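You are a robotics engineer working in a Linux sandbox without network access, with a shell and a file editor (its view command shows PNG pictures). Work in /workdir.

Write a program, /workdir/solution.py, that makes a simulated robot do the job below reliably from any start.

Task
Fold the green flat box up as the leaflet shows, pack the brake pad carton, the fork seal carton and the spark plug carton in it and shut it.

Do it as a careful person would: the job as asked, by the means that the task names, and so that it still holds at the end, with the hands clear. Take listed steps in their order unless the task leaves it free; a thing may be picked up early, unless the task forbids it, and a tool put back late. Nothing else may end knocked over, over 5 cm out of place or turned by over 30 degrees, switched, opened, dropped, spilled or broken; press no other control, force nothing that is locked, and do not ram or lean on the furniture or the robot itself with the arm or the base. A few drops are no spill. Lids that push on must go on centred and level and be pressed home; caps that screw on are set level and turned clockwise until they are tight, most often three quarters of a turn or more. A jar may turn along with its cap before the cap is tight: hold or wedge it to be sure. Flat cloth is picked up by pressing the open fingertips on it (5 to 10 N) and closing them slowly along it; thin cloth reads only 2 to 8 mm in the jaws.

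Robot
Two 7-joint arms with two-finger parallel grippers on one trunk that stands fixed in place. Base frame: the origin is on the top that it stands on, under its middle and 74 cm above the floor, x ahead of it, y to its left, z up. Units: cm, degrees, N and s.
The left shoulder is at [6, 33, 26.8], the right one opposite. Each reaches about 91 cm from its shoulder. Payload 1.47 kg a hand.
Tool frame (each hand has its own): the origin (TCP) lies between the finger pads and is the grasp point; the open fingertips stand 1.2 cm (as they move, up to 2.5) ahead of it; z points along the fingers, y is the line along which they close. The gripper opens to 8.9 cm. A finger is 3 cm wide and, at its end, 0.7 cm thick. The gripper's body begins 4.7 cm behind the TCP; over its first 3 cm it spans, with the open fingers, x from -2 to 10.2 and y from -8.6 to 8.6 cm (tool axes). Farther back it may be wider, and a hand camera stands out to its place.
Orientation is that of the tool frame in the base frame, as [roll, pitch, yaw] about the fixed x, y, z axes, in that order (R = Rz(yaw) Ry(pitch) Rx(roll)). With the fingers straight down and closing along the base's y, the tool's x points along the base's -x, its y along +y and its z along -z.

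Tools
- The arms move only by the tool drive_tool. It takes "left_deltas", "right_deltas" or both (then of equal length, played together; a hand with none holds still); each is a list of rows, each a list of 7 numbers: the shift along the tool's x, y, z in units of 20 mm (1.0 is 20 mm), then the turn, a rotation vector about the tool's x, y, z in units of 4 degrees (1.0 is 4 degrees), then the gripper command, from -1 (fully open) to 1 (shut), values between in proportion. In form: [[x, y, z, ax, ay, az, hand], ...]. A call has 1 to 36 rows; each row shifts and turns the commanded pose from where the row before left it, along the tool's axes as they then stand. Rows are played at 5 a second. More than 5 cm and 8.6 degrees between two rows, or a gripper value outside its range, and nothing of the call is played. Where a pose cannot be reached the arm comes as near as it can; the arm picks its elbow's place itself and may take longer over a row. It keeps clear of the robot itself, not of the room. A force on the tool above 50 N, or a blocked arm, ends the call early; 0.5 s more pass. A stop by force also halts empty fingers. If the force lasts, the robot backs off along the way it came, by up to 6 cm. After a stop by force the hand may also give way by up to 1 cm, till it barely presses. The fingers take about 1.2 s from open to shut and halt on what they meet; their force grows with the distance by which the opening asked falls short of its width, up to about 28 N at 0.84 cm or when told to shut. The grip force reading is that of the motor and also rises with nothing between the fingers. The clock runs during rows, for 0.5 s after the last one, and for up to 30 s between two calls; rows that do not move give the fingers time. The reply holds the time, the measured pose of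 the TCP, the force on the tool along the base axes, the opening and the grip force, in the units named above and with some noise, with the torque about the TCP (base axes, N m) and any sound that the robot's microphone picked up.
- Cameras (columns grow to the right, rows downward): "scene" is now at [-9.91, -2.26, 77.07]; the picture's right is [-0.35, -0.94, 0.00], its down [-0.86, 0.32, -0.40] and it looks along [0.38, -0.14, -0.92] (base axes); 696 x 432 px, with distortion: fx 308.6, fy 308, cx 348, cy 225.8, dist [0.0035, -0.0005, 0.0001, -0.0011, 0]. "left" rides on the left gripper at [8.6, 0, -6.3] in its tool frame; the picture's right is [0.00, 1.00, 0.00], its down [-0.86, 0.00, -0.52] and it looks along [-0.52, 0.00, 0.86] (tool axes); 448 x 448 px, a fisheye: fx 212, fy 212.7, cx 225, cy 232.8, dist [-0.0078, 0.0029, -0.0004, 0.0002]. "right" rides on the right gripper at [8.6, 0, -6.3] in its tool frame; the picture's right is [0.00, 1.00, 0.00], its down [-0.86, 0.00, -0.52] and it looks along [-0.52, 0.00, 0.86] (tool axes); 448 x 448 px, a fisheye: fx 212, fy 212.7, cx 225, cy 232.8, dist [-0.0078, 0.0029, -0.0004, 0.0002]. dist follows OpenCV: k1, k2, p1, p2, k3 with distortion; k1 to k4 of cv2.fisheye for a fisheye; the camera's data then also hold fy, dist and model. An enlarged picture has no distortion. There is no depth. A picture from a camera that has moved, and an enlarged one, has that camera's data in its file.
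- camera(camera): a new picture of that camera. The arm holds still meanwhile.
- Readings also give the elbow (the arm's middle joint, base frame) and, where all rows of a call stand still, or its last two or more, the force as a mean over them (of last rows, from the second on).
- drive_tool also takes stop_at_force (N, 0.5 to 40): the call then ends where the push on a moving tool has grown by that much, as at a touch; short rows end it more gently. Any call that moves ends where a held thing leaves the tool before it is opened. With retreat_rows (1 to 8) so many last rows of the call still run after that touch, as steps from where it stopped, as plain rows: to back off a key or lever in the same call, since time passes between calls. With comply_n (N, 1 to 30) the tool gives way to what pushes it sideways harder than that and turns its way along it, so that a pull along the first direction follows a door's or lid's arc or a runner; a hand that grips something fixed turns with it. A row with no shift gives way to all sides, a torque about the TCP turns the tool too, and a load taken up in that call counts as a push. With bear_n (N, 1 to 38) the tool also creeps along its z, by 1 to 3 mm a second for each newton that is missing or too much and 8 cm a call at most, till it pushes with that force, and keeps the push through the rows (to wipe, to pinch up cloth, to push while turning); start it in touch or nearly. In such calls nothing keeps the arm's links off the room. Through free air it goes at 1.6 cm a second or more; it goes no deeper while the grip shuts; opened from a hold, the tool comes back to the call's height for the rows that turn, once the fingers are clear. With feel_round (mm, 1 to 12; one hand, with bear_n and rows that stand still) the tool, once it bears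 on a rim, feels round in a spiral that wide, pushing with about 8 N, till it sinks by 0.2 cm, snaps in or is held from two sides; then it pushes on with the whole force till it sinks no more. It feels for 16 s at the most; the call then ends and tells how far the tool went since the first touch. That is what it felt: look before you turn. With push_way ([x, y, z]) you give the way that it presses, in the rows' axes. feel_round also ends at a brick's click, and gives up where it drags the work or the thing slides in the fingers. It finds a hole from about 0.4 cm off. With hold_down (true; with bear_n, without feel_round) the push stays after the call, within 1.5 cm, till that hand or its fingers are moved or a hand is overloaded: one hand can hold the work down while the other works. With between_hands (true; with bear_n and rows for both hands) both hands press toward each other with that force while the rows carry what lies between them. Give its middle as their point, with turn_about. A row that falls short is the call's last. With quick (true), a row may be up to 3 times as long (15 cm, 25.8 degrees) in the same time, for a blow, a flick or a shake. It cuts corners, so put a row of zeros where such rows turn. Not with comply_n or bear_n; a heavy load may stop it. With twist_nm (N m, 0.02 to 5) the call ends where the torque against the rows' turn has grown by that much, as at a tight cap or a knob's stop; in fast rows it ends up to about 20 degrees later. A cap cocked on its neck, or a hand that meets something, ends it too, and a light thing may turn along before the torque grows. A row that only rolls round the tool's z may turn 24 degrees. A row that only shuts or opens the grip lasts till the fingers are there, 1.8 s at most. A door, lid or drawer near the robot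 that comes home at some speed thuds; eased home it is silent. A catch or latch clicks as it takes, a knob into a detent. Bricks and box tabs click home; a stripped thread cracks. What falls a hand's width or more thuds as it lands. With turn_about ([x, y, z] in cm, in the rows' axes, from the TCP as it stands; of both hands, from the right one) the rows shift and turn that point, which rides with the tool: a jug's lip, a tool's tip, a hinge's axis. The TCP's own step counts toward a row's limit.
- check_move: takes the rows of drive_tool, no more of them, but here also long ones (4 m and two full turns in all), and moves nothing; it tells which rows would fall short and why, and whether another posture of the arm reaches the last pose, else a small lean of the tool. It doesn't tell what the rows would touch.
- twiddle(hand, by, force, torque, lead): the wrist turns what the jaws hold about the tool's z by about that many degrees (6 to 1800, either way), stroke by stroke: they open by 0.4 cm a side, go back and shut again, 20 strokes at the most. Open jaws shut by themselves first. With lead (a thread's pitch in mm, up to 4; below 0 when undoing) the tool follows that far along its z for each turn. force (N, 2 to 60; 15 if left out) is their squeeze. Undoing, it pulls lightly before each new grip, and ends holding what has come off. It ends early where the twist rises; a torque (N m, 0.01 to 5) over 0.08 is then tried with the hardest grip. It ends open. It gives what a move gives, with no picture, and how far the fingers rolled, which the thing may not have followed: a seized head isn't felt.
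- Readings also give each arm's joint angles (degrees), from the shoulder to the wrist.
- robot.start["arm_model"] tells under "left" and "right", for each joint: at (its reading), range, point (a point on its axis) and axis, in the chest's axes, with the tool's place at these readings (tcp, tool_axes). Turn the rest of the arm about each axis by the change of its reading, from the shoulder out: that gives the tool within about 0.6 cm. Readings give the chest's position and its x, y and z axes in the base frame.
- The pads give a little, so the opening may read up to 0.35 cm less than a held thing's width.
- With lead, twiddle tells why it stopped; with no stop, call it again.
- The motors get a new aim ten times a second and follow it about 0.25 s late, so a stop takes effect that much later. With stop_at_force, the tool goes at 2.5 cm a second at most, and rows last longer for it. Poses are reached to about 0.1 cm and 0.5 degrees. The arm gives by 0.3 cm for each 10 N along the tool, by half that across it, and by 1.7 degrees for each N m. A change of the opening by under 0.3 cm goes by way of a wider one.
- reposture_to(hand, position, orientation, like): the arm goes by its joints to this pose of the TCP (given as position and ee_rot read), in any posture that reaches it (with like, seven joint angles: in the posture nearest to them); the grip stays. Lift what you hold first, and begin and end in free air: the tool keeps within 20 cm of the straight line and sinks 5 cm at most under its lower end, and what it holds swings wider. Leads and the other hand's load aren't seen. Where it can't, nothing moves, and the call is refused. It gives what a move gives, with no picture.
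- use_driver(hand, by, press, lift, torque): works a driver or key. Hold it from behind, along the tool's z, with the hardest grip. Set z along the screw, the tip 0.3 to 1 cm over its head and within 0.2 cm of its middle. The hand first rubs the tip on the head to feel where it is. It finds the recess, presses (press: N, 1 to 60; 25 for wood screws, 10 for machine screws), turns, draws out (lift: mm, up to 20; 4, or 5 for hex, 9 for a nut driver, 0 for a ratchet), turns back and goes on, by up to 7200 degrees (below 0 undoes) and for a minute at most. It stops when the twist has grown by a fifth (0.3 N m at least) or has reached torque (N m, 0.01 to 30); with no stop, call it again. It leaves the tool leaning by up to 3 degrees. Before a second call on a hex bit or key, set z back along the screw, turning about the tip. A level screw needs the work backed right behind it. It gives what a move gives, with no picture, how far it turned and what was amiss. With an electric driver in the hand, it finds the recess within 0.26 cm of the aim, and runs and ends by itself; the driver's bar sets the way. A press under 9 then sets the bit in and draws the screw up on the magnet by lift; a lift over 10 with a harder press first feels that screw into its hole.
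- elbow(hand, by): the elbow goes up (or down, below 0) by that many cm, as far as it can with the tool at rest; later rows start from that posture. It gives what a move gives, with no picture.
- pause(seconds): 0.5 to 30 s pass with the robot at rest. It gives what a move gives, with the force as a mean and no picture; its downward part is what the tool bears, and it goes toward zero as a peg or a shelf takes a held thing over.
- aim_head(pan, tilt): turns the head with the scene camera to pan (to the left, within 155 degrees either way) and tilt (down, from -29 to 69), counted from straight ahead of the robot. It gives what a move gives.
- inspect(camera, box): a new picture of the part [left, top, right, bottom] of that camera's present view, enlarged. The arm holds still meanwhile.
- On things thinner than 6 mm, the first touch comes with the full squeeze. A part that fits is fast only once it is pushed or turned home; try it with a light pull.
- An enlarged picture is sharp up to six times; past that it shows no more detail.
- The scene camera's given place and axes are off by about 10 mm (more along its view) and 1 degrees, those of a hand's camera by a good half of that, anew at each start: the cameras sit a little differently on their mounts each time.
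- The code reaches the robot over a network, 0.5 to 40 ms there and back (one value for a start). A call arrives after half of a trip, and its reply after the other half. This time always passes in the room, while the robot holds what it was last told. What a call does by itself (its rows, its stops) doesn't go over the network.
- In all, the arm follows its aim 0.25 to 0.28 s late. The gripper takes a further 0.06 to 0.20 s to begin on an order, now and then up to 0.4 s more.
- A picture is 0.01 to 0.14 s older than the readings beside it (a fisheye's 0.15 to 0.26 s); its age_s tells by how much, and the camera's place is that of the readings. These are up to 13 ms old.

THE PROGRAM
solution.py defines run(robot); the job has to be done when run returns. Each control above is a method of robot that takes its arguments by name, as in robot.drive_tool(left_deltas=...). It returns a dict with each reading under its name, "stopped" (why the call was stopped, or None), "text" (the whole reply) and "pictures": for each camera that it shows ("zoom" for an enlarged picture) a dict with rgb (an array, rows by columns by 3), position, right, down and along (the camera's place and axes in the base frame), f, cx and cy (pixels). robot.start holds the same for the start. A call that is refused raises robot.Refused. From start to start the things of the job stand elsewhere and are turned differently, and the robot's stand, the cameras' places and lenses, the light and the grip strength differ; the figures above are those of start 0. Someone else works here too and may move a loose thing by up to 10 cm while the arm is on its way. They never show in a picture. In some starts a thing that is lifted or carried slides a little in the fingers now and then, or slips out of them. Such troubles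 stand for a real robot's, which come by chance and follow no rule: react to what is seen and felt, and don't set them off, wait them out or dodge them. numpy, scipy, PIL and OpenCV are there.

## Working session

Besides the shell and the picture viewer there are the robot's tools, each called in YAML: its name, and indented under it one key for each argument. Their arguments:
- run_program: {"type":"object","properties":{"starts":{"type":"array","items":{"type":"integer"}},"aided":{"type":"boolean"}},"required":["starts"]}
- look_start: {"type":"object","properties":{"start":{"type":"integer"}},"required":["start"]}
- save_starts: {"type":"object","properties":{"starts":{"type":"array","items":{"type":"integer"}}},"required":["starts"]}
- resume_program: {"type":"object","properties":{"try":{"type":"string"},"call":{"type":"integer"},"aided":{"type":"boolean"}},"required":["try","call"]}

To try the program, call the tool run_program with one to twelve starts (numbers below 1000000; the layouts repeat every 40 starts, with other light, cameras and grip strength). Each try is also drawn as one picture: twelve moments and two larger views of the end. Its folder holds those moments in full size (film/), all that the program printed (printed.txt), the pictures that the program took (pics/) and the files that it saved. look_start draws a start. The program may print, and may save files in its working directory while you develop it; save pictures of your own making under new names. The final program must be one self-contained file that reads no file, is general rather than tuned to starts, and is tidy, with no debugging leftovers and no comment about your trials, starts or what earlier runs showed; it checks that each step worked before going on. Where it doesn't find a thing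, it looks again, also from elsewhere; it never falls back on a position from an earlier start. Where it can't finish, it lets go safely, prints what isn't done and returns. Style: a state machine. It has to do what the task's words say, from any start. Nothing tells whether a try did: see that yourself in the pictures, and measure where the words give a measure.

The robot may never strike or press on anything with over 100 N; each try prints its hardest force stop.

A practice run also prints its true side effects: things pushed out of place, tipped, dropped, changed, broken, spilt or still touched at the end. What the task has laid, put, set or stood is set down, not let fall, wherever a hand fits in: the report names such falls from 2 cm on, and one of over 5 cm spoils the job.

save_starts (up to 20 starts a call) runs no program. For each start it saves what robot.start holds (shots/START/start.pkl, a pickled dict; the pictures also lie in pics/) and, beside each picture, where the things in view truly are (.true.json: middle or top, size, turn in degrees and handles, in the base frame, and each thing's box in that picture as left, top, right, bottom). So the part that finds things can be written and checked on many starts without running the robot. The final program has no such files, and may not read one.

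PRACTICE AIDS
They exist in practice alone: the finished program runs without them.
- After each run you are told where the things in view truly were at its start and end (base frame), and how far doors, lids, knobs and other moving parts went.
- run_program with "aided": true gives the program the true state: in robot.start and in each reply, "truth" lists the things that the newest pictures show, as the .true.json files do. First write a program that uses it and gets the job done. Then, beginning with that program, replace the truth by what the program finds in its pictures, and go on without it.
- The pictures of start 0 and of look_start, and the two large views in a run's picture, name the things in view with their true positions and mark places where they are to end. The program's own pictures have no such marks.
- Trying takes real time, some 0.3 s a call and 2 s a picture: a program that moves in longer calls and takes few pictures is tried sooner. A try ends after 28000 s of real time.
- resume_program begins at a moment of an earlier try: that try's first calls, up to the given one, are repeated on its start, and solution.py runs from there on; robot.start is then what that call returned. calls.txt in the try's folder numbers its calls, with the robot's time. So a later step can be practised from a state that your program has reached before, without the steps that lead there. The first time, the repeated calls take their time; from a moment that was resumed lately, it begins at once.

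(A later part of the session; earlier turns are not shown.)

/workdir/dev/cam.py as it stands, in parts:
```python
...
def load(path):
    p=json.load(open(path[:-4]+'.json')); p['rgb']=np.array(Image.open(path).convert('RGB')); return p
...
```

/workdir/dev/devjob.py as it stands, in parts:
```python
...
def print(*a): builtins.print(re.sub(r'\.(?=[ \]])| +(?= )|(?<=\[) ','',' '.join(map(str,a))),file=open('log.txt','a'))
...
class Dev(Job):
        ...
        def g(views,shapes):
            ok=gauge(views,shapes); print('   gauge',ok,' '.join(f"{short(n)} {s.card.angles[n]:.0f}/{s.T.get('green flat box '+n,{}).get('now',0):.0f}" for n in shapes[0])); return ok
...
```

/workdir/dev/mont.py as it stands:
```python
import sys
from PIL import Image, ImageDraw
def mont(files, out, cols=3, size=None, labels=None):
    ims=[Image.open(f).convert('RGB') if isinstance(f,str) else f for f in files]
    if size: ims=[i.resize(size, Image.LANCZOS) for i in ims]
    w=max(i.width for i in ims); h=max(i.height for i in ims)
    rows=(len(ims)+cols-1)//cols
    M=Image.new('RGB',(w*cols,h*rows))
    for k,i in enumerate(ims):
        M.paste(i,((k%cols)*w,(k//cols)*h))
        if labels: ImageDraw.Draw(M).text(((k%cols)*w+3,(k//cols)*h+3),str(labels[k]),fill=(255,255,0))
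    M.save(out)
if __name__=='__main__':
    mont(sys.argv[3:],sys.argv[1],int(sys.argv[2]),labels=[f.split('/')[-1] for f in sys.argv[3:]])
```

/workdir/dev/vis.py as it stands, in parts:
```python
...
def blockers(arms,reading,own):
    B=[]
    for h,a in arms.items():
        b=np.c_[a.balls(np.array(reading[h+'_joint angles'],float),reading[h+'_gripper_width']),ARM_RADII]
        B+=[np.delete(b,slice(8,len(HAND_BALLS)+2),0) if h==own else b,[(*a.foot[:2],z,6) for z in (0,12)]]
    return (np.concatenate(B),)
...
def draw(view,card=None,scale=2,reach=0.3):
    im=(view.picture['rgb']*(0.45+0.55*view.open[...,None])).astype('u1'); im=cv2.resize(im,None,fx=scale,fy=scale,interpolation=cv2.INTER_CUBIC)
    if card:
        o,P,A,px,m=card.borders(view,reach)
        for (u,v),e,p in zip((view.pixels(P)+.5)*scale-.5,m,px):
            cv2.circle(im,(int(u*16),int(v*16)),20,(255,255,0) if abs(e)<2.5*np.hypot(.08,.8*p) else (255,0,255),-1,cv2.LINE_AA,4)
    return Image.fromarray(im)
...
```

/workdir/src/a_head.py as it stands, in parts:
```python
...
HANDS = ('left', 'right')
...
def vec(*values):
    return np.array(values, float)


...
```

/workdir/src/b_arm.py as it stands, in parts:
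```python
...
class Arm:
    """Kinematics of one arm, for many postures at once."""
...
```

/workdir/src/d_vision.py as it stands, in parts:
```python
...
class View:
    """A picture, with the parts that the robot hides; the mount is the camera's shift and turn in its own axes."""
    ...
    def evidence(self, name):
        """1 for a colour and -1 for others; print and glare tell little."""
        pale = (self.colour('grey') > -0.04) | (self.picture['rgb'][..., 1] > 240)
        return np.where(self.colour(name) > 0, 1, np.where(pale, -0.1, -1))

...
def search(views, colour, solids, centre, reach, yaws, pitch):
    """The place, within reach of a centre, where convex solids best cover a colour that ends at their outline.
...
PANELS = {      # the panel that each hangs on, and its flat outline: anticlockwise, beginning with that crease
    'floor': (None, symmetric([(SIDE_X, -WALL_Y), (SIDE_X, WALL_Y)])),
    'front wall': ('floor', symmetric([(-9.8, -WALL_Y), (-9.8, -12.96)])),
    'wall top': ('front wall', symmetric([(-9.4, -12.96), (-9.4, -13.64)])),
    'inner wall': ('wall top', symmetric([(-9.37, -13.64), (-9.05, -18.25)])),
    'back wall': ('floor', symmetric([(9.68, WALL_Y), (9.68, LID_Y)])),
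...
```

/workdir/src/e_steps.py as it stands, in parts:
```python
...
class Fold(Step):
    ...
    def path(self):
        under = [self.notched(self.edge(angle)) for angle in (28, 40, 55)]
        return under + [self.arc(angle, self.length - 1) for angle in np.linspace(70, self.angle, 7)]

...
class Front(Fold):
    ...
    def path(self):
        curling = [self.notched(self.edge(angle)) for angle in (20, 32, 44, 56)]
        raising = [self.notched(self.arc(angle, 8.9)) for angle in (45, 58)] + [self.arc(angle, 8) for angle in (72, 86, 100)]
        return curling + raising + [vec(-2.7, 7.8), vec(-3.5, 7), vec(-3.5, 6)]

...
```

```bash
cd /workdir; head -60 runs/064_start2/log.txt | cut -c1-160
```

```text
 fit#6 n6 q0.00 err[36.9 -56.5] 44.0
 fit#6 n6 q0.00 [10 14.5 -7 ] err[35.4 -67.2] 37.0
 fit#6 n6 q0.94 [36.4 -56.5 -44.6] err[0.4 0.4] -0.6
 carton blue r55 q0.98 [56.7 -22.6 36 ] ('err', array([-0.3, -0.1]), 1.0, 0)
 carton yellow r55 q0.41 [44.2 -22.7 54 ] ('err', array([-0.4, -0.1]), 1.2, 0)
 carton yellow r90 q0.41 [44.2 -22.8 54 ] ('err', array([-0.4, -0.1]), 1.2, 0)
 carton red r55 q0.81 [28.9 -39.2 29 ] ('err', array([-0.2, -0.1]), 1.1, 0)
 fit#12 n6 q0.94 err[0.5 0.4] -0.8
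 carton yellow r55 q0.61 [44.1 -22.9 54 ] ('err', array([-0.5, -0.3]), 1.2, 0)
room 314.0 [-65.5 -27.5] [92.5 52.5] [76 -19 317] real 678s
t43 r681 #28 == clear_way right side [36.2 -56.4 -44.8] 
 carton blue r13 q0.46 [56.4 -22.1 38 ] ('err', array([-0.6, 0.4]), 1.0, 0)
 carton blue r13 q0.93 [56.4 -22.1 38 ] ('err', array([-0.6, 0.4]), 1.0, 0)
 carton blue r3 q0.91 [29.9 18.8 1 ] ('err', array([-0.5, 0.8]), 7.9, 0)
 STOP row 8 (right hand): the force on the tool changed by as much as was asked;
 carton blue r6 q0.98 [30 18.6 0 ] ('err', array([-0.4, 0.6]), 1.0, 0)
t110 r787 #53 == clear_way right side [36.2 -56.4 -44.8] 
 carton yellow r13 q0.17 [44.5 -22.9 52 ] ('err', array([-0.1, -0.3]), 1.2, 0)
clear_way: the spark plug carton is not where it was
 gauge True RS 1/0
 fit#23 n6 q0.94 err[0.5 0.1] -0.5
 gauge True RS 1/0
 carton blue r14 q0.98 [30.8 18 74 ] ('err', array([0.4, 0 ]), 1.0, 0)
 carton yellow r14 q0.17 [44.2 -22.6 52 ] ('err', array([-0.4, 0 ]), 1.2, 0)
 carton yellow r55 q0.00 [90.2 -36.5 64 ] ('err', array([45.6, -13.9]), 1.2, 0)
 carton yellow r90 q0.17 [44.2 -22.5 52 ] ('err', array([-0.4, 0.1]), 1.2, 0)
 carton red r14 q0.86 [28.9 -38.9 27 ] ('err', array([-0.2, 0.2]), 1.1, 0)
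 gauge False RS 1/0
 fit#29 n6 q0.00 err[-0.2 -0.2] -0.7
 fit#29 n6 q0.00 [37.7 -56.5 -44.6] err[-0.5 -0.6] -0.6
 fit#29 n6 q0.00 [37.7 -56.4 -44.7] err[-0.5 -0.6] -0.7
 carton yellow r14 q0.30 [45.4 -21.2 63 ] ('err', array([0.8, 1.4]), 1.2, 0)
 carton yellow r55 q0.31 [45.4 -21.2 63 ] ('err', array([0.8, 1.4]), 1.2, 0)
 carton yellow r90 q0.31 [45.4 -21.2 63 ] ('err', array([0.8, 1.4]), 1.2, 0)
 gauge True RS 97/0
 fit#35 n6 q0.94 err[0.8 -0 ] -0.5
 gauge True RS 91/0
 carton yellow r14 q0.69 [44.1 -22.3 56 ] ('err', array([-0.5, 0.3]), 1.2, 0)
t182 r916 #101 == clear_way right side [36.4 -56 -44.5] 
 carton yellow r13 q0.18 [44.4 -22.6 52 ] ('err', array([-0.2, 0 ]), 1.2, 0)
clear_way: the spark plug carton is not where it was
 gauge True RS 1/0
 fit#42 n6 q0.94 err[0.5 0 ] -0.5
 gauge True RS 1/0
 carton blue r14 q0.97 [30.5 18.2 9 ] ('err', array([0.1, 0.2]), 1.0, 0)
 carton yellow r14 q0.19 [44.2 -22.4 52 ] ('err', array([-0.4, 0.2]), 1.2, 0)
 carton yellow r55 q0.00 [ 1.6 -59.4 129 ] ('err', array([-43 , -36.8]), 1.2, 0)
 carton yellow r90 q0.19 [44.2 -22.4 52 ] ('err', array([-0.4, 0.2]), 1.2, 0)
 carton red r14 q0.86 [28.9 -38.9 29 ] ('err', array([-0.2, 0.2]), 1.1, 0)
 gauge False RS 1/0
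 fit#48 n6 q0.00 err[-0.2 -0.3] -0.7
 fit#48 n6 q0.00 [37.7 -56.5 -44.6] err[-0.5 -0.6] -0.6
 fit#48 n6 q0.00 [37.7 -56.4 -44.6] err[-0.5 -0.6] -0.6
 carton yellow r14 q0.25 [44.6 -22.7 58 ] ('err', array([0 , -0.1]), 1.2, 0)
 carton yellow r55 q0.25 [45.3 -21.3 63 ] ('err', array([0.7, 1.3]), 1.2, 0)
 carton yellow r90 q0.25 [44.6 -22.6 57 ] ('err', array([0., -0]), 1.2, 0)
 gauge True RS 97/0
 fit#54 n6 q0.94 err[0.8 -0 ] -0.5
 gauge True RS 91/0
 carton yellow r14 q0.69 [44.1 -22.3 56 ] ('err', array([-0.5, 0.3]), 1.2, 0)
```

```bash
cd /workdir; grep -vE "^ (fit|carton|STOP|gauge)" runs/064_start0/log.txt | grep -E "^t[0-9]|^room" | cut -c1-110; grep -hE "^ fit" runs/064_start*/log.txt | python -c "
import sys,re,numpy as np
a=[]
for l in sys.stdin:
    m=re.search(r'n(\d) q([\d.]+).*err\[ *(\S+) +(\S+) *\] (\S+)',l)
    if m: a.append([float(x) for x in m.groups()])
a=np.array(a); g=a[(a[:,1]>0.8)&(a[:,0]==2)]; e=np.hypot(g[:,2],g[:,3]); print(len(a),len(g),np.percentile(e,[50,90,99,100]),np.percentile(abs(g[:,4]),[50,90,99,100])); print(np.percentile(a[a[:,0]==2][:,1],[1,5,10,50]))"
```

```text
room 314.5 [-95.5 -27.5] [62.5 51.5] [55.9 2.3 317.5] real 340s
t10 r345 #13 == clear_way left side [25.7 -28 -57.6] 
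t77 r466 #39 == slide left side [25.7 -28 -57.6] [34.7 -37 -57.6]
t108 r542 #56 == calibrate left side [34 -36.4 -56.6] 
t142 r623 #81 == fold left side [33.8 -36.3 -56.7] 
t199 r748 #121 == slide right side [34 -36.6 -56.4] [40.7 -31 22.4]
t226 r791 #135 == slide right side [34.2 -36.9 -1 ] [40.7 -31 22.4]
t244 r815 #147 == fold right side [40.6 -31.1 22.7] 
t305 r905 #190 == fold left front ear [40.3 -31.4 22.6] 
t340 r968 #216 == fold right back ear [40.6 -31.1 22.5] 
t376 r1024 #239 == slide right front ear [40.3 -30.9 22.6] [31.7 -40 -37.6]
t399 r1055 #252 == fold right front ear [32 -40 -37.7] 
t433 r1104 #276 == fold left back ear [32 -40.1 -37.5] 
t468 r1151 #297 == fold front wall [32.1 -39.8 -37.4] 
t613 r1374 #408 == slide left lid wing [32 -40.6 -37.2] [28.7 -37 -17.6]
t639 r1411 #423 == fold left lid wing [28.8 -36.8 -17.6] 
t695 r1493 #464 == fold right lid wing [28.9 -36.8 -17.8] 
t750 r1577 #508 == slide lid flap [28.5 -36.9 -17.7] [ 34.7 -16 -187.6]
t776 r1612 #521 == slide lid flap [ 30.3 -27.2 -112.2] [ 34.7 -16 -187.6]
t796 r1648 #532 == fold lid flap [ 34.8 -15.9 -187.4] 
t852 r1781 #576 == pack cartons [ 34.7 -16.5 -187.2] 
t887 r1847 #602 == pack cartons [ 34.7 -16.3 -187.1] 
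t921 r1894 #628 == pack cartons [ 34.7 -16.3 -187.2] 
t960 r1944 #655 == pack cartons [ 34.7 -16.3 -187.2] 
t960 r1945 #655 == fold lid [ 34.7 -16.3 -187.2] 
t1049 r2102 #719 == finish lid [ 34.9 -16.3 -187.5] 
674 333 [0.14142136 0.2236068  0.36055513 0.36055513] [0.3 0.6 0.9 0.9]
[0.6399 0.7195 0.78   0.91  ]
```

```bash
cd /workdir; grep -hE "^ gauge" runs/064_start*/log.txt | python -c "
import sys,re,collections
n=0
for l in sys.stdin:
    p=re.findall(r'(\w+) (-?\d+)/(-?\d+)',l); n+=1
    if 'False' in l or any(abs(int(a)-int(b))>14 for _,a,b in p): print(l.strip())
print(n)" | sort | uniq -c | sort -k3,3 -k4,4 | cut -c1-70
```

```text
      1 409
      1 gauge False BW 0/16 L 0/90 LF 59/61
      1 gauge False BW 0/17 L 0/90 LF 59/61
      1 gauge False BW 19/7 L 35/49 LF 62/60
      1 gauge False BW 97/7 L 88/49 LF 82/60
      1 gauge False FW 44/52 WT 52/55 IW 12/36
      1 gauge False FW 52/52 WT 56/55 IW 45/49
      1 gauge False FW 52/52 WT 90/54 IW 90/54
      1 gauge False FW 57/90 WT 2/81 IW 1/98
      1 gauge False FW 84/89 WT 76/95 IW 100/84
      1 gauge False FW 85/89 WT 77/94 IW 100/85
      1 gauge False FW 87/89 WT 90/95 IW 90/84
      1 gauge False FW 88/89 WT 80/87 IW 100/92
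      1 gauge False FW 88/89 WT 90/93 IW 90/86
      1 gauge False FW 88/90 WT 90/81 IW 90/98
      1 gauge False FW 89/89 WT 53/91 IW 13/88
      1 gauge False FW 90/89 WT 80/87 IW 100/92
      1 gauge False FW 90/89 WT 80/94 IW 100/85
      1 gauge False FW 90/89 WT 80/95 IW 100/84
      1 gauge False FW 90/89 WT 90/93 IW 90/86
      1 gauge False FW 90/89 WT 90/94 IW 90/85
      1 gauge False FW 90/90 WT 80/76 IW 100/103
      1 gauge False FW 90/90 WT 80/78 IW 100/101
      1 gauge False FW 90/90 WT 90/81 IW 90/98
      1 gauge False FW 91/90 WT 79/78 IW 100/101
      1 gauge False FW 97/90 WT 55/81 IW 15/98
      2 gauge False FW 90/89 WT 90/95 IW 90/84
      2 gauge False FW 90/90 WT 80/75 IW 100/104
      2 gauge False FW 90/90 WT 80/77 IW 100/102
      3 gauge False FW 89/89 WT 90/94 IW 90/85
      3 gauge False FW 90/89 WT 90/90 IW 90/89
      4 gauge False FW 89/89 WT 90/95 IW 90/84
      4 gauge False FW 90/89 WT 90/87 IW 90/92
      2 gauge False LBE 1/83
      4 gauge False LBE 80/83
      1 gauge False LFE 85/53
      1 gauge False LFE 85/83
      2 gauge False LS 37/0
      1 gauge False RFE 85/53
      1 gauge False RS -3/0
      4 gauge False RS 94/0
      6 gauge False RS -5/0
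      7 gauge False RS 1/0
      1 gauge True BW 17/16 L 41/90 LF 62/61
      1 gauge True BW 17/7 L 33/49 LF 62/60
      1 gauge True BW 97/7 L 89/49 LF 80/60
      1 gauge True FW 33/52 WT 55/55 IW 45/36
      1 gauge True FW 33/52 WT 90/55 IW 90/39
      1 gauge True FW 49/52 WT 55/55 IW 15/36
      1 gauge True FW 49/52 WT 90/54 IW 90/54
      1 gauge True FW 57/52 WT 90/56 IW 90/51
      1 gauge True FW 57/90 WT 1/81 IW 1/98
      1 gauge True FW 65/89 WT 90/93 IW 90/86
      1 gauge True FW 73/89 WT 90/95 IW 90/84
      1 gauge True FW 89/90 WT 55/76 IW 45/103
      1 gauge True FW 97/90 WT 55/81 IW 15/98
      2 gauge True FW 89/89 WT 55/91 IW 45/88
      2 gauge True FW 89/89 WT 55/92 IW 45/87
      2 gauge True FW 89/89 WT 55/94 IW 15/85
      2 gauge True FW 89/90 WT 55/78 IW 15/101
      2 gauge True FW 89/90 WT 90/74 IW 90/104
      2 gauge True FW 9/1 WT 1/18 IW 1/-1
      2 gauge True FW 9/52 WT 90/55 IW 90/36
      3 gauge True FW 49/52 WT 90/56 IW 90/51
      3 gauge True FW 89/89 WT 55/91 IW 15/88
      4 gauge True FW 89/89 WT 55/87 IW 45/92
      4 gauge True FW 89/89 WT 55/92 IW 15/87
      8 gauge True FW 89/89 WT 55/94 IW 45/85
      9 gauge True FW 89/89 WT 55/95 IW 45/84
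      3 gauge True LBE 1/83
      2 gauge True LS 37/0
      6 gauge True RS 91/0
     10 gauge True RS 97/0
```

```bash
cd /workdir; cat dev/vis.py /tmp/x3.py; grep -B3 -A1 -E "True (LBE 1/83|LS 37/0|BW 97/7)" runs/064_start*/log.txt | cut -c1-170 | head -50
```

```text
import sys,glob,pickle,time; sys.path.insert(0,'/workdir/dev')
exec(''.join(open(f'/workdir/src/{n}.py').read() for n in('a_head','b_arm','d_vision')))
from PIL import Image
from mont import mont
np.set_printoptions(precision=2,suppress=True,linewidth=200)
def short(n): return ''.join(w[0] for w in n.split()).upper()
def blockers(arms,reading,own):
    B=[]
    for h,a in arms.items():
        b=np.c_[a.balls(np.array(reading[h+'_joint angles'],float),reading[h+'_gripper_width']),ARM_RADII]
        B+=[np.delete(b,slice(8,len(HAND_BALLS)+2),0) if h==own else b,[(*a.foot[:2],z,6) for z in (0,12)]]
    return (np.concatenate(B),)
def shots(run):
    S=[pickle.load(open(f,'rb')) for f in sorted(glob.glob(f'/workdir/runs/{run}/shot*.pkl'))]
    arms={h:Arm(S[0]['model'],h) for h in HANDS}; mounts={n:np.zeros(6) for n in('scene',*HANDS)}
    for d in S:
        (n,p),=d['pictures'].items(); d['name']=n; d['view']=View(p,mounts[n],*blockers(arms,d['reading'],n))
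        b=d['truth']['green flat box']; d['place']=vec(*b['centre'][:2],b['yaw']); d['fresh']=any(t['name']=='green flat box' for t in d['now'])
        d['angles']={k:float(d['truth'].get('green flat box '+k,{}).get('now',0)) for k in PANELS}
    return S,mounts
def draw(view,card=None,scale=2,reach=0.3):
    im=(view.picture['rgb']*(0.45+0.55*view.open[...,None])).astype('u1'); im=cv2.resize(im,None,fx=scale,fy=scale,interpolation=cv2.INTER_CUBIC)
    if card:
        o,P,A,px,m=card.borders(view,reach)
        for (u,v),e,p in zip((view.pixels(P)+.5)*scale-.5,m,px):
            cv2.circle(im,(int(u*16),int(v*16)),20,(255,255,0) if abs(e)<2.5*np.hypot(.08,.8*p) else (255,0,255),-1,cv2.LINE_AA,4)
    return Image.fromarray(im)
def survey(i):
    import truth
    pics,T,st=pickle.load(open(f'/workdir/runs/062_start{i}/survey.pkl','rb')); arms={h:Arm(st,h) for h in HANDS}; M={n:np.zeros(6) for n in('scene',*HANDS)}
    V=[View(p,M[p['name']],*blockers(arms,st,p['name'])) for p in pics]
    return V,M,T,arms,st
SURVEYS=(0,23,1,5,33,20,7,9,16,31,27,12)
CART={'brake pad carton':('red',(7.8,5,2.2)),'fork seal carton':('blue',(5,5,2.)),'spark plug carton':('yellow',(8.8,2.5,2.3))}
def cuboid(size): return np.array(list(itertools.product((-.5,.5),(-.5,.5),(0,1))))*size
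def at(t): return vec(*t['centre'][:2],t['yaw'])
import sys; sys.path.insert(0,'/workdir/dev')
exec(open('/workdir/dev/vis.py').read())
S,M=shots(sys.argv[1]); ims=[];L=[]
for a in sys.argv[2:]:
    k,col=a.split(':'); v=S[int(k)]['view']; ims.append(draw(v,None,1)); L.append(a)
    ims.append(Image.fromarray((128+127*v.evidence(col)*v.open).astype('u1'))); L.append('')
mont(ims,'view/a.png',4,labels=L)
runs/064_start12/log.txt- gauge False LBE 80/83
runs/064_start12/log.txt- gauge False LBE 80/83
runs/064_start12/log.txt- fit#64 n6 q0.96 err[-0.2 0.2] 0.5
runs/064_start12/log.txt: gauge True LBE 1/83
runs/064_start12/log.txt-check: the left back ear stands at only 1 degrees
--
runs/064_start12/log.txt- carton blue r14 q0.95 [21.6 2.9 47 ] ('err', array([0.3, -0.1]), 1.0, 0)
runs/064_start12/log.txt- carton yellow r14 q0.81 [27.1 -12.2 2 ] ('err', array([0.2, -0.2]), 1.2, 0)
runs/064_start12/log.txt- carton red r14 q0.97 [11.2 -11 135 ] ('err', array([0.1, -0.1]), 1.1, 0)
runs/064_start12/log.txt: gauge True LBE 1/83
runs/064_start12/log.txt- fit#76 n6 q0.99 err[-0 0.1] 0.6
runs/064_start12/log.txt: gauge True LBE 1/83
runs/064_start12/log.txt-t468 r1385 #319 == clear_way right back ear [52.9 29.7 7.6] 
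--
runs/064_start2/log.txt- carton yellow r55 q0.00 [36.3 -89.8 69 ] ('err', array([-8.3, -67.2]), 1.2, 0)
runs/064_start2/log.txt- carton yellow r90 q0.09 [44.2 -22.2 52 ] ('err', array([-0.4, 0.4]), 1.2, 0)
runs/064_start2/log.txt- carton red r14 q0.87 [29 -38.7 29 ] ('err', array([-0.1, 0.4]), 1.1, 0)
runs/064_start2/log.txt: gauge True LS 37/0
runs/064_start2/log.txt- fit#219 n6 q0.00 err[0.4 -0.1] -0.7
--
runs/064_start2/log.txt- carton yellow r55 q0.00 [17.5 -83.5 51 ] ('err', array([-27.1, -60.9]), 1.2, 0)
runs/064_start2/log.txt- carton yellow r90 q0.00 [75.1 -2.4 177 ] ('err', array([30.5, 20.2]), 1.2, 0)
runs/064_start2/log.txt- carton red r14 q0.87 [29 -38.7 27 ] ('err', array([-0.1, 0.4]), 1.1, 0)
runs/064_start2/log.txt: gauge True LS 37/0
runs/064_start2/log.txt- fit#279 n6 q0.00 err[0.4 -0.1] -0.7
--
runs/064_start3/log.txt- gauge True BW 17/7 L 33/49 LF 62/60
runs/064_start3/log.txt- fit#150 n2 q0.96 err[0.1 -0.2] 0.5
runs/064_start3/log.txt- gauge False BW 19/7 L 35/49 LF 62/60
runs/064_start3/log.txt: gauge True BW 97/7 L 89/49 LF 80/60
runs/064_start3/log.txt- fit#153 n3 q0.83 err[0.1 -0.2] 0.4
```

```bash
cd /workdir; export OMP_NUM_THREADS=1 OPENBLAS_NUM_THREADS=1; cat > /tmp/y1.py <<'E'
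import sys; sys.path.insert(0,'/workdir/dev')
exec(open('/workdir/dev/vis.py').read())
def one(run,k):
    d=pickle.load(open(f'/workdir/runs/{run}/shot{k:03d}.pkl','rb')); arms={h:Arm(d['model'],h) for h in HANDS}
    (n,p),=d['pictures'].items(); d['name']=n; d['view']=View(p,d['mounts'][n].copy(),*blockers(arms,d['reading'],n))
    b=d['truth']['green flat box']; d['true']=vec(*b['centre'][:2],b['yaw'])
    d['tangles']={k:float(d['truth'].get('green flat box '+k,{}).get('now',0)) for k in PANELS}
    return d
if __name__=='__main__':
    ims=[];L=[]
    for a in sys.argv[1:]:
        r,k,col=a.split(':'); v=one(r if '_' in r else '064_start'+r,int(k))['view']; ims.append(draw(v,None,1)); L.append(a)
        if col: ims.append(Image.fromarray((128+127*v.evidence(col)*v.open).astype('u1'))); L.append('')
    mont(ims,'view/a.png',4,labels=L)
E
python /tmp/y1.py 2:0:yellow 2:16:yellow 2:33:green 3:150:green 3:151:green 3:152:green
```

```text
(no output)
```

View /workdir/view/a.png

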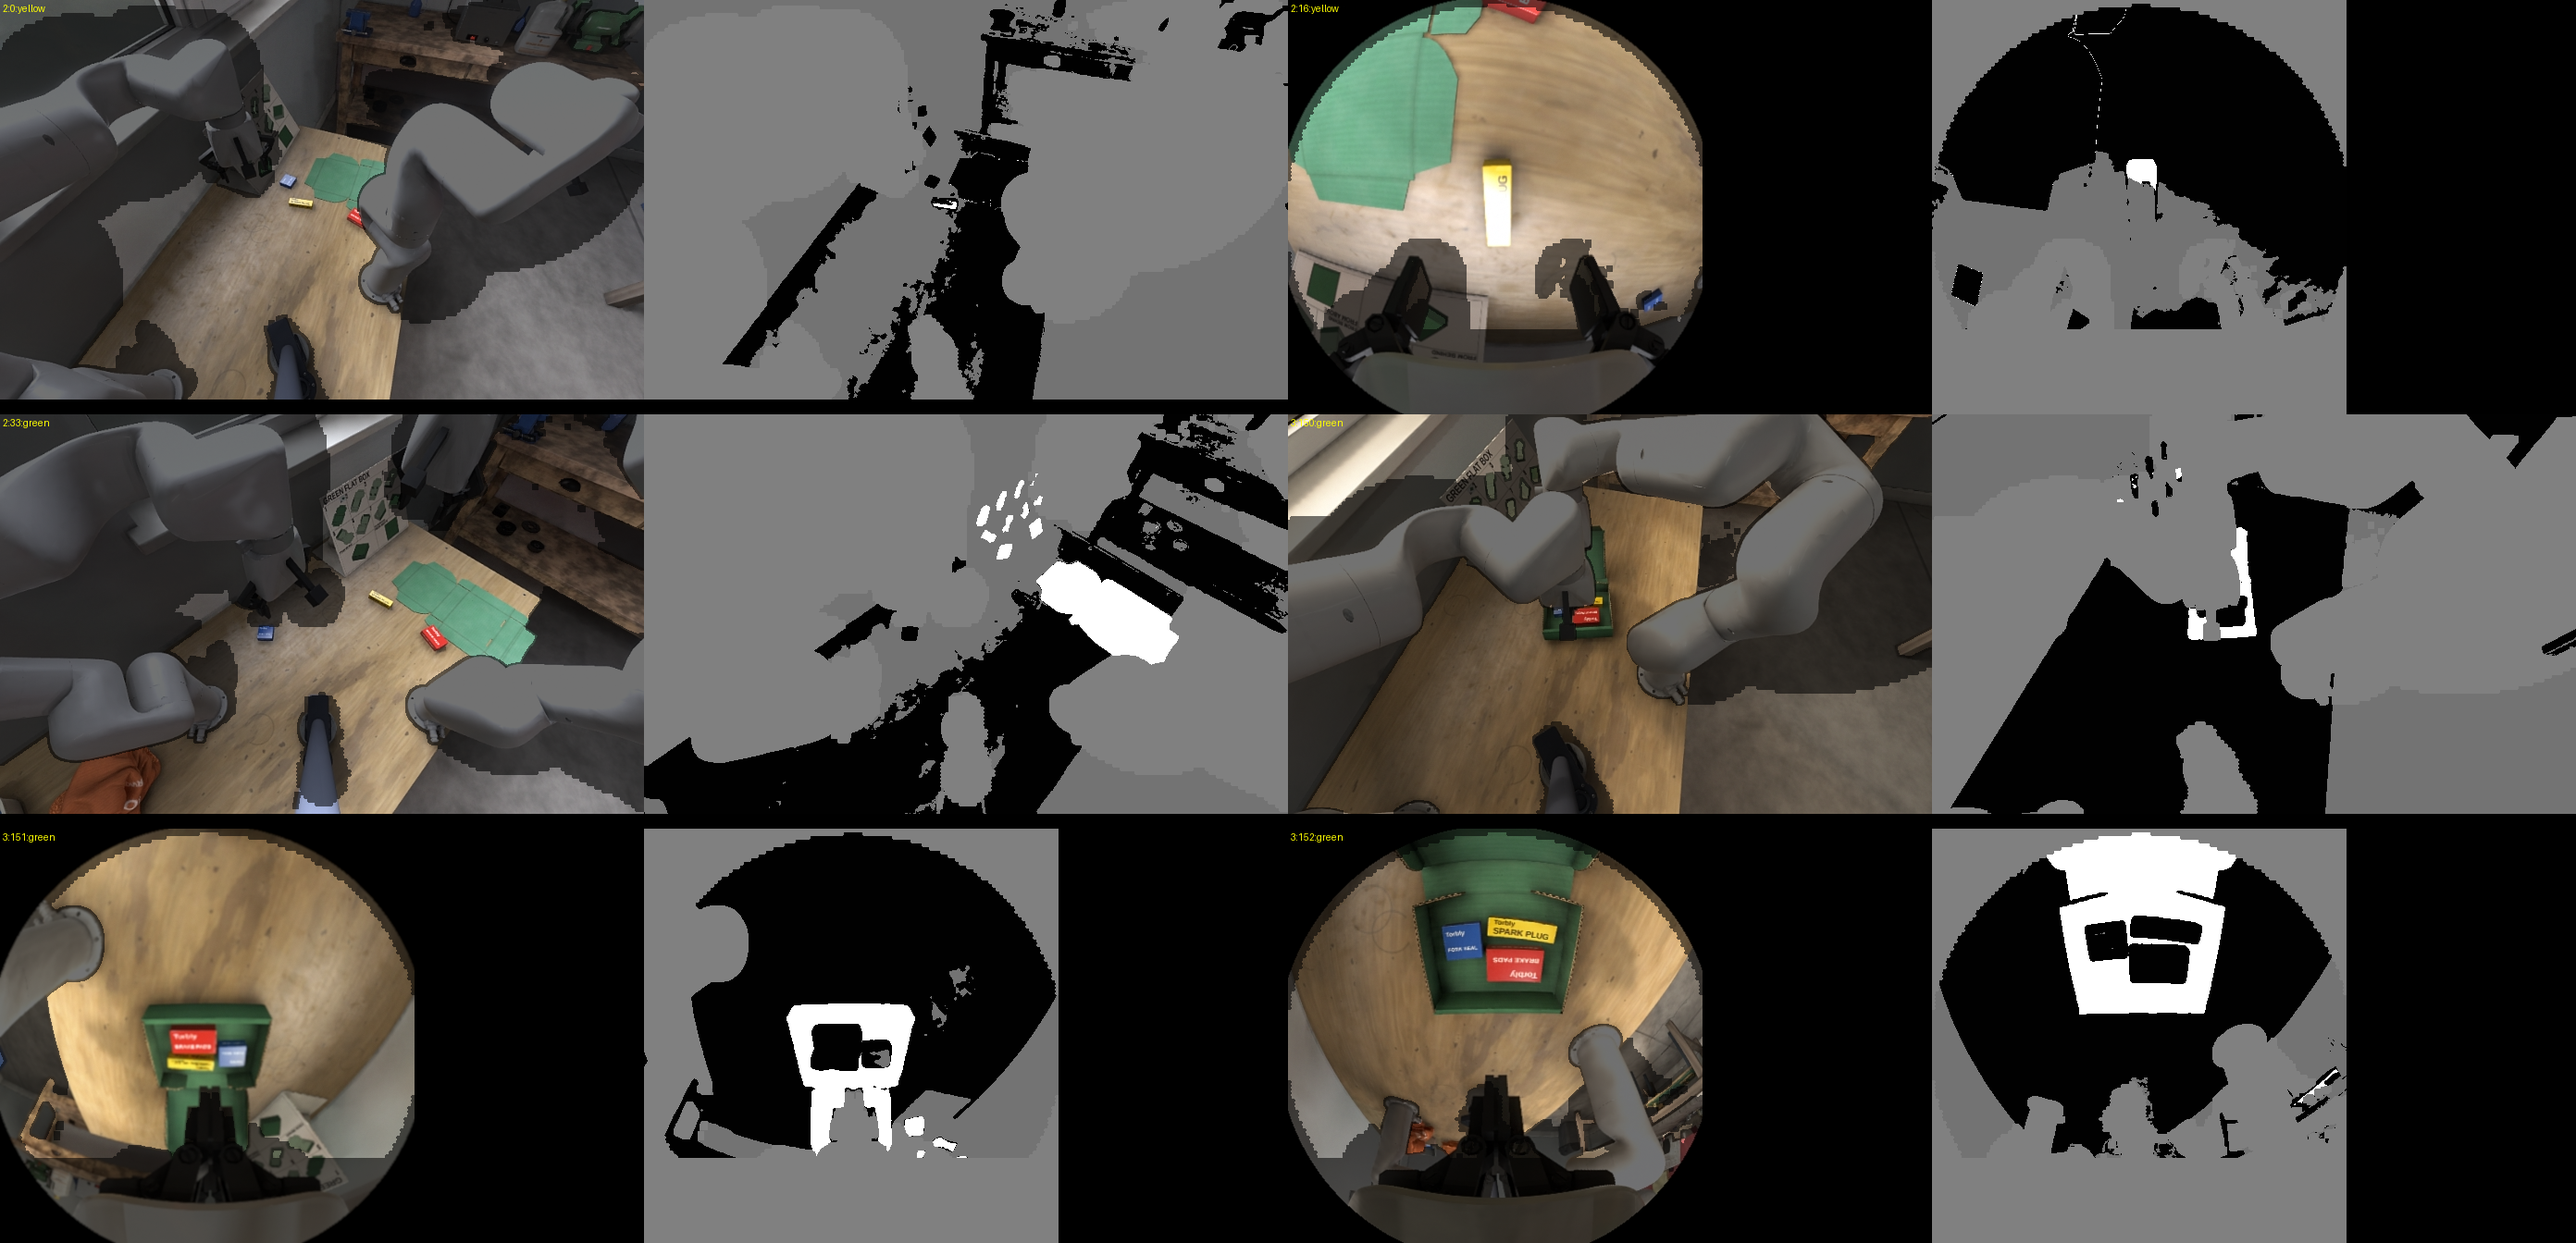

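```bash
cd /workdir; L(){ grep -vE "^ (fit|carton)" runs/064_start$1/log.txt | cut -c1-135; }; L 3 | sed -n '/== fold lid \[/,$p' | head -40; echo; L 0 | sed -n '/== fold lid \[/,$p' | head -30; echo; L 23 | grep -B6 -A6 "left front ear stands"; L 7 | grep -B6 -A1 "right front ear stands"
```

```text
t1024 r2363 #725 == fold lid [ 35.1 -24 -119.4] 
 pinched t1052 r tip[9.3 20.6 1.4] F[3 1 -0] H[-0 1 18] w0.3 | d[-0.1 -0.2] RLW=90
 wall t1058 r tip[9.2 15.4 10.1] F[1 5 -4] H[-3 -5 20] w0.3 | d[-0 -0.3] t2 BW=25 IW=93 L=28 WT=86
 let go t1063 r tip[9.1 15.4 17 ] F[0 1 0] H[-0 0 17] w3.2 | d[-0.1 -0.2] BW=4 LBE=81 L=7
 on wall[0 -6.9 5.6] t1070 r tip[9.1 15.5 17 ] F[0 -1 0] H[-4 -3 12] w3.2 | d[-0.3 -0.4] 
 raised t1078 r tip[-0.1 11.5 17.2] F[-1 1 1] H[-3 -3 13] | d[-0.3 -0.4] BW=23 L=73
 STOP row 10 (right hand): the force on the tool passed its limit at 65 N (the r
fold: stopped in row 10 (right hand): the force on the tool passed its limit at 65 N (the readings are from after the stop); the comman
 gauge False BW 0/17 L 0/90 LF 59/61
 gauge False BW 0/16 L 0/90 LF 59/61
 gauge True BW 17/16 L 41/90 LF 62/61
t1123 r2687 #786 == fold lid [ 35.2 -23.8 -119.1] 
 on wall[0 -6.7 5.6] t1165 r tip[9.3 23.9 10 ] F[0 0 0] H[-3 -3 14] | d[0.2 0 ] BW=7 LBE=83 L=47
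 raised t1174 r tip[0 11.4 17.3] F[0 -0 1] H[-4 -3 13] | d[0.2 0 ] L=80
 135 t1177 r tip[0.1 4.7 9.6] F[-0 -0 -0] H[-3 -2 13] | d[0.1 0.1] L=49 RLW=95
 157 t1182 r tip[0.1 5.7 6.3] F[1 -0 -0] H[0 1 -0] | d[0.1 0.1] 
 on wall[0 -6.8 5.2] t1188 r tip[0.1 5.7 6.3] F[0 0 0] H[-4 -4 15] | d[0.1 0.1] 
 tucked t1188 r tip[0.1 5.7 6.3] F[0 0 0] H[-4 -4 15] | d[0.1 0.1] 
 159 t1189 r tip[0 3.9 6.8] F[0 0 -0] H[-4 -5 15] | d[0.1 0.1] 
 162 t1190 r tip[0 2.9 6.8] F[-0 -1 -0] H[-4 -3 14] | d[0.1 0.1] 
 165 t1191 r tip[0.1 2.3 6.5] F[0 -0 1] H[-4 -5 15] | d[0.2 0.1] 
 168 t1192 r tip[-0 1.8 6.5] F[-1 -0 0] H[-4 -4 13] | d[0.2 0.1] 
 171 t1192 r tip[0.1 1.6 6.2] F[-0 -0 -0] H[-4 -4 15] | d[0.2 0.1] 
 173 t1193 r tip[0 1.6 6 ] F[-1 -1 -0] H[-4 -4 14] | d[0.2 0.1] 
 entered t1193 r tip[0 1.6 6 ] F[-1 -1 -0] H[-4 -4 14] | d[0.2 0.1] 
 alone t1196 r tip[0 1.6 6 ] F[1 -1 0] H[-1 -0 -0] | d[0.2 0.1] 
 pressed t1205 r tip[-0.1 -1.4 4.2] F[-0 0 -0] H[0 0 1] | d[0.2 0.1] 
 left t1215 r tip[-0.1 -1.3 21.9] F[-0 0 0] H[0 -0 -0] | d[0.2 0.1] LF=60
 gauge True BW 17/7 L 33/49 LF 62/60
 gauge False BW 19/7 L 35/49 LF 62/60
 gauge True BW 97/7 L 89/49 LF 80/60
 gauge False BW 97/7 L 88/49 LF 82/60
LIMIT 847 2906.7951085567474

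t960 r1945 #655 == fold lid [ 34.7 -16.3 -187.2] 
 pinched t986 r tip[-9.2 20.4 1.5] F[-0 0 0] H[1 -1 18] w0.3 | d[-0.1 -0.1] LLW=90
 wall t992 r tip[-9.1 15.4 10.3] F[-1 3 -3] H[1 -1 18] w0.3 | d[-0 -0.1] BW=52 LBE=87 L=-7 RBE=87
 let go t996 r tip[-9.2 15.2 17.1] F[-0 -1 -0] H[1 -0 19] w3.2 | d[-0 -0.1] BW=16 LBE=84 L=-1 RBE=84
 on wall[-0.1 -6.8 5.5] t1003 r tip[-9.2 15.3 17.1] F[0 -0 -0] H[6 -4 16] w3.2 | d[-0 -0.1] 
 raised t1012 r tip[0 11.5 17.2] F[1 1 0] H[4 -3 17] | d[-0.1 -0.1] BW=77 L=10 RBE=89
 135 t1015 r tip[-0 4.7 9.7] F[-1 2 2] H[4 -3 16] | d[-0.1 -0.1] BW=90 LBE=90 L=44
 157 t1019 r tip[0 5.6 6.4] F[-0 1 3] H[0 -0 -0] | d[-0.1 -0.1] L=65
 on wall[-0.1 -6.7 5.2] t1024 r tip[0 5.7 6.6] F[2 2 5] H[5 -6 16] | d[-0.1 -0.1] L=64 LF=97
 tucked t1024 r tip[0 5.7 6.6] F[2 2 5] H[5 -6 16] | d[-0.1 -0.1] 
 159 t1026 r tip[0 4.2 7 ] F[1 6 5] H[5 -6 15] | d[-0.1 -0.1] L=66 LF=100 RBE=90
 162 t1027 r tip[0 3.1 6.9] F[0 6 4] H[5 -6 16] | d[-0.1 -0.1] L=71 LF=105
 165 t1028 r tip[0 2.4 6.7] F[0 3 3] H[6 -6 17] | d[-0.1 -0.1] L=74 LF=107
 168 t1028 r tip[0 1.9 6.7] F[-0 5 5] H[4 -5 16] | d[-0.1 -0.1] 
 171 t1029 r tip[-0 1.8 6.5] F[1 4 8] H[4 -6 17] | d[-0.1 -0.1] L=77
 173 t1030 r tip[-0 1.8 6.4] F[2 5 9] H[6 -6 16] | d[-0.1 -0.1] LF=109
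 entered t1030 r tip[-0 1.8 6.4] F[2 5 9] H[6 -6 16] | d[-0.1 -0.1] 
 alone t1032 r tip[-0 1.6 6.2] F[-0 2 2] H[0 1 -1] | d[-0.1 -0.1] L=82 LF=96
 pressed t1041 r tip[-0 -1.5 5.1] F[4 0 11] H[-0 -0 -0] | d[-0.1 -0.1] BW=88 L=95 LF=85
 left t1048 r tip[-0 -1.6 8.7] F[0 0 0] H[1 -0 -0] | d[-0.1 -0.1] 
 gauge True BW 97/88 L 81/95 LF 80/85
 gauge True BW 89/88 L 89/95 LF 80/85
t1049 r2102 #719 == finish lid [ 34.9 -16.3 -187.5] 

 gauge True LS 85/87
t327 r890 #207 == fold left front ear [44.5 -27.6 66 ] 
 held t344 r tip[-6.6 -6.6 2 ] F[-2 -8 2] H[2 6 14] | d[-0.1 1.7] LFE=94 LS=94
 left t346 r tip[-7.9 -11 9.1] F[0 0 0] H[1 5 13] | d[-0.1 1.6] LFE=53 LS=87
 gauge False LFE 85/53
 gauge True LFE 55/53
check: the left front ear stands at only 55 degrees
 gauge True LFE 55/53
 gauge True LFE 55/53
t362 r965 #234 == fold left front ear [43.1 -26.9 58.8] 
 held t392 r tip[-6.5 -6 1.6] F[1 -2 0] H[0 2 9] | d[0 0.2] LFE=145 LS=84
 left t394 r tip[-8.1 -10.9 9 ] F[0 -0 -0] H[1 0 8] | d[0 0.2] LFE=83 LS=82
 gauge True LFE 85/83
 gauge True LFE 79/80
t356 r1247 #216 == fold right front ear [39.3 -1.9 43.1] 
 held t384 l tip[6.4 -6.2 1.9] F[1 -6 1] H[0 3 8] | d[0 2] RFE=94 RS=94
 left t386 l tip[ 7.8 -10.8 9.1] F[1 1 0] H[-1 3 8] | d[0 2] RFE=53 RS=88
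 gauge False RFE 85/53
 gauge True RFE 55/53
check: the right front ear stands at only 55 degrees
 gauge True RFE 55/53
```

```bash
cd /workdir; L(){ grep -vE "^ (fit|carton|gauge)" runs/064_start$1/log.txt | cut -c1-135; }; L 9 | grep -B4 -A3 "STOP.*passed its limit"; L 15 | grep -B4 -A1 "STOP.*passed its limit"; for s in 0 23 7 9 15 27 12 8 3; do grep -hE "^ (lost|felt|top|left (True|False))" runs/064_start$s/log.txt | awk '{printf "%s:%s:%s ",$1,$2,$3}' | sed 's/:t[0-9]*//g'; echo; done
```

```text
 STOP row 2 (right hand): the held thing left the tool; the commanded pose is no
 roll t663 r tip[0.2 -6.8 3 ] F[1 0 1] H[2 1 16] w2.6 | d[0.1 0.3] IW=52 LFE=90 LS=89 RFE=90 WT=88
 roll t664 r tip[0.1 -6.9 2.1] F[-0 2 2] H[1 1 17] w2.6 | d[0.1 0.3] IW=62 RS=89
 roll t665 r tip[0.1 -6.8 1.2] F[0 0 2] H[0 2 17] w2.6 | d[0.1 0.3] WT=95
 STOP row 1 (left hand): the force on the tool passed its limit at 50 N (the rea
fold: stopped in row 1 (left hand): the force on the tool passed its limit at 50 N (the readings are from after the stop); the commande
t728 r1935 #477 == slide front wall [37.4 -3.2 8.1] [31.4 -17.9 -2.3]
t754 r1967 #488 == fold front wall [31 -18 -2.2] 
--
 roll t783 r tip[-0 -6.6 3.5] F[0 -3 1] H[-0 5 17] w3.1 | d[0.2 0.1] IW=50 LS=87 WT=73
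 roll t784 r tip[-0 -7 3.1] F[ 1 -14 8] H[-1 4 18] w2.2 | d[0.2 0.1] IW=64 RS=88 WT=82
 roll t786 r tip[0 -6.8 2.2] F[0 -3 5] H[0 5 18] w2.7 | d[0.2 0.1] IW=56 LS=89 WT=90
 roll t786 r tip[-0 -6.8 1.3] F[1 -3 4] H[0 4 17] w2.7 | d[0.2 0.1] IW=58 LFE=90 RFE=90 WT=95
 STOP row 1 (left hand): the force on the tool passed its limit at 50 N (the rea
fold: stopped in row 1 (left hand): the force on the tool passed its limit at 50 N (the readings are from after the stop); the commande
t804 r2063 #528 == fold front wall [31 -19.3 -2.4] 
 up t842 r tip[0.1 -4.8 7 ] F[-1 -5 -3] H[-0 3 17] w8.7 | d[-0 -0.1] IW=39 LFE=94 LS=86 RFE=96 RS=84 WT=53
 STOP row 1 (left hand): the held thing left the tool; the commanded pose is now
 roll t642 l tip[-0.1 -6.9 3.2] F[-1 -3 1] H[-1 4 20] w2.6 | d[-0 0.1] IW=59 LFE=91 LS=88 RFE=91 WT=78
 roll t643 l tip[-0.1 -6.9 2.5] F[0 -1 4] H[-0 3 18] w2.6 | d[-0 0.1] RS=89 WT=85
 roll t643 l tip[-0.1 -6.9 1.5] F[-1 -2 4] H[1 5 20] w2.6 | d[-0 0.1] IW=63 WT=90
 STOP row 1 (right hand): the force on the tool passed its limit at 50 N (the re
fold: stopped in row 1 (right hand): the force on the tool passed its limit at 50 N (the readings are from after the stop); the command
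felt:152:10.1 felt:152:7.9 felt:160:5.9 left:False:0 left:True:2 top:True:2 felt:163:4.2 felt:163:4.3 felt:106:4.1 
felt:152:10.0 felt:152:9.7 lost:43 felt:160:-0.2 felt:160:5.0 left:False:0 left:False:0 left:True:0 top:True:2 left:True:2 top:True:2 left:True:2 top:True:2 left:True:2 top:True:2 left:True:2 top:True:2 left:True:2 top:True:2 left:True:2 top:True:2 felt:163:4.2 
felt:152:9.5 felt:152:10.9 felt:160:5.5 left:False:0 left:False:0 left:True:0 top:True:2 felt:163:4.5 felt:163:4.9 felt:106:3.2 
lost:25 felt:152:11.1 felt:152:9.0 felt:160:5.2 left:False:0 left:False:0 left:True:0 top:True:2 felt:163:4.9 felt:163:4.2 felt:106:3.9 
felt:152:10.3 felt:152:9.9 felt:160:5.1 left:False:0 left:True:0 top:True:2 felt:106:2.9 felt:163:4.6 felt:163:4.6 
felt:152:10.5 felt:152:9.6 felt:160:5.1 left:False:0 left:True:0 top:True:2 felt:163:4.3 felt:163:4.5 felt:106:3.1 
felt:152:9.4 felt:152:8.4 felt:160:5.1 left:False:0 left:True:0 top:True:2 left:True:2 top:True:2 felt:106:5.1 felt:163:5.0 felt:163:4.0 
felt:152:8.6 felt:152:10.1 lost:48 felt:160:5.1 left:False:0 left:False:0 left:True:0 top:True:2 left:True:2 top:True:2 felt:163:3.8 felt:163:4.2 felt:106:3.9 
felt:152:7.7 felt:152:10.6 felt:160:5.5 left:False:0 left:False:0 left:True:0 top:True:2 felt:163:3.8 felt:163:4.4 felt:106:5.3 
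```

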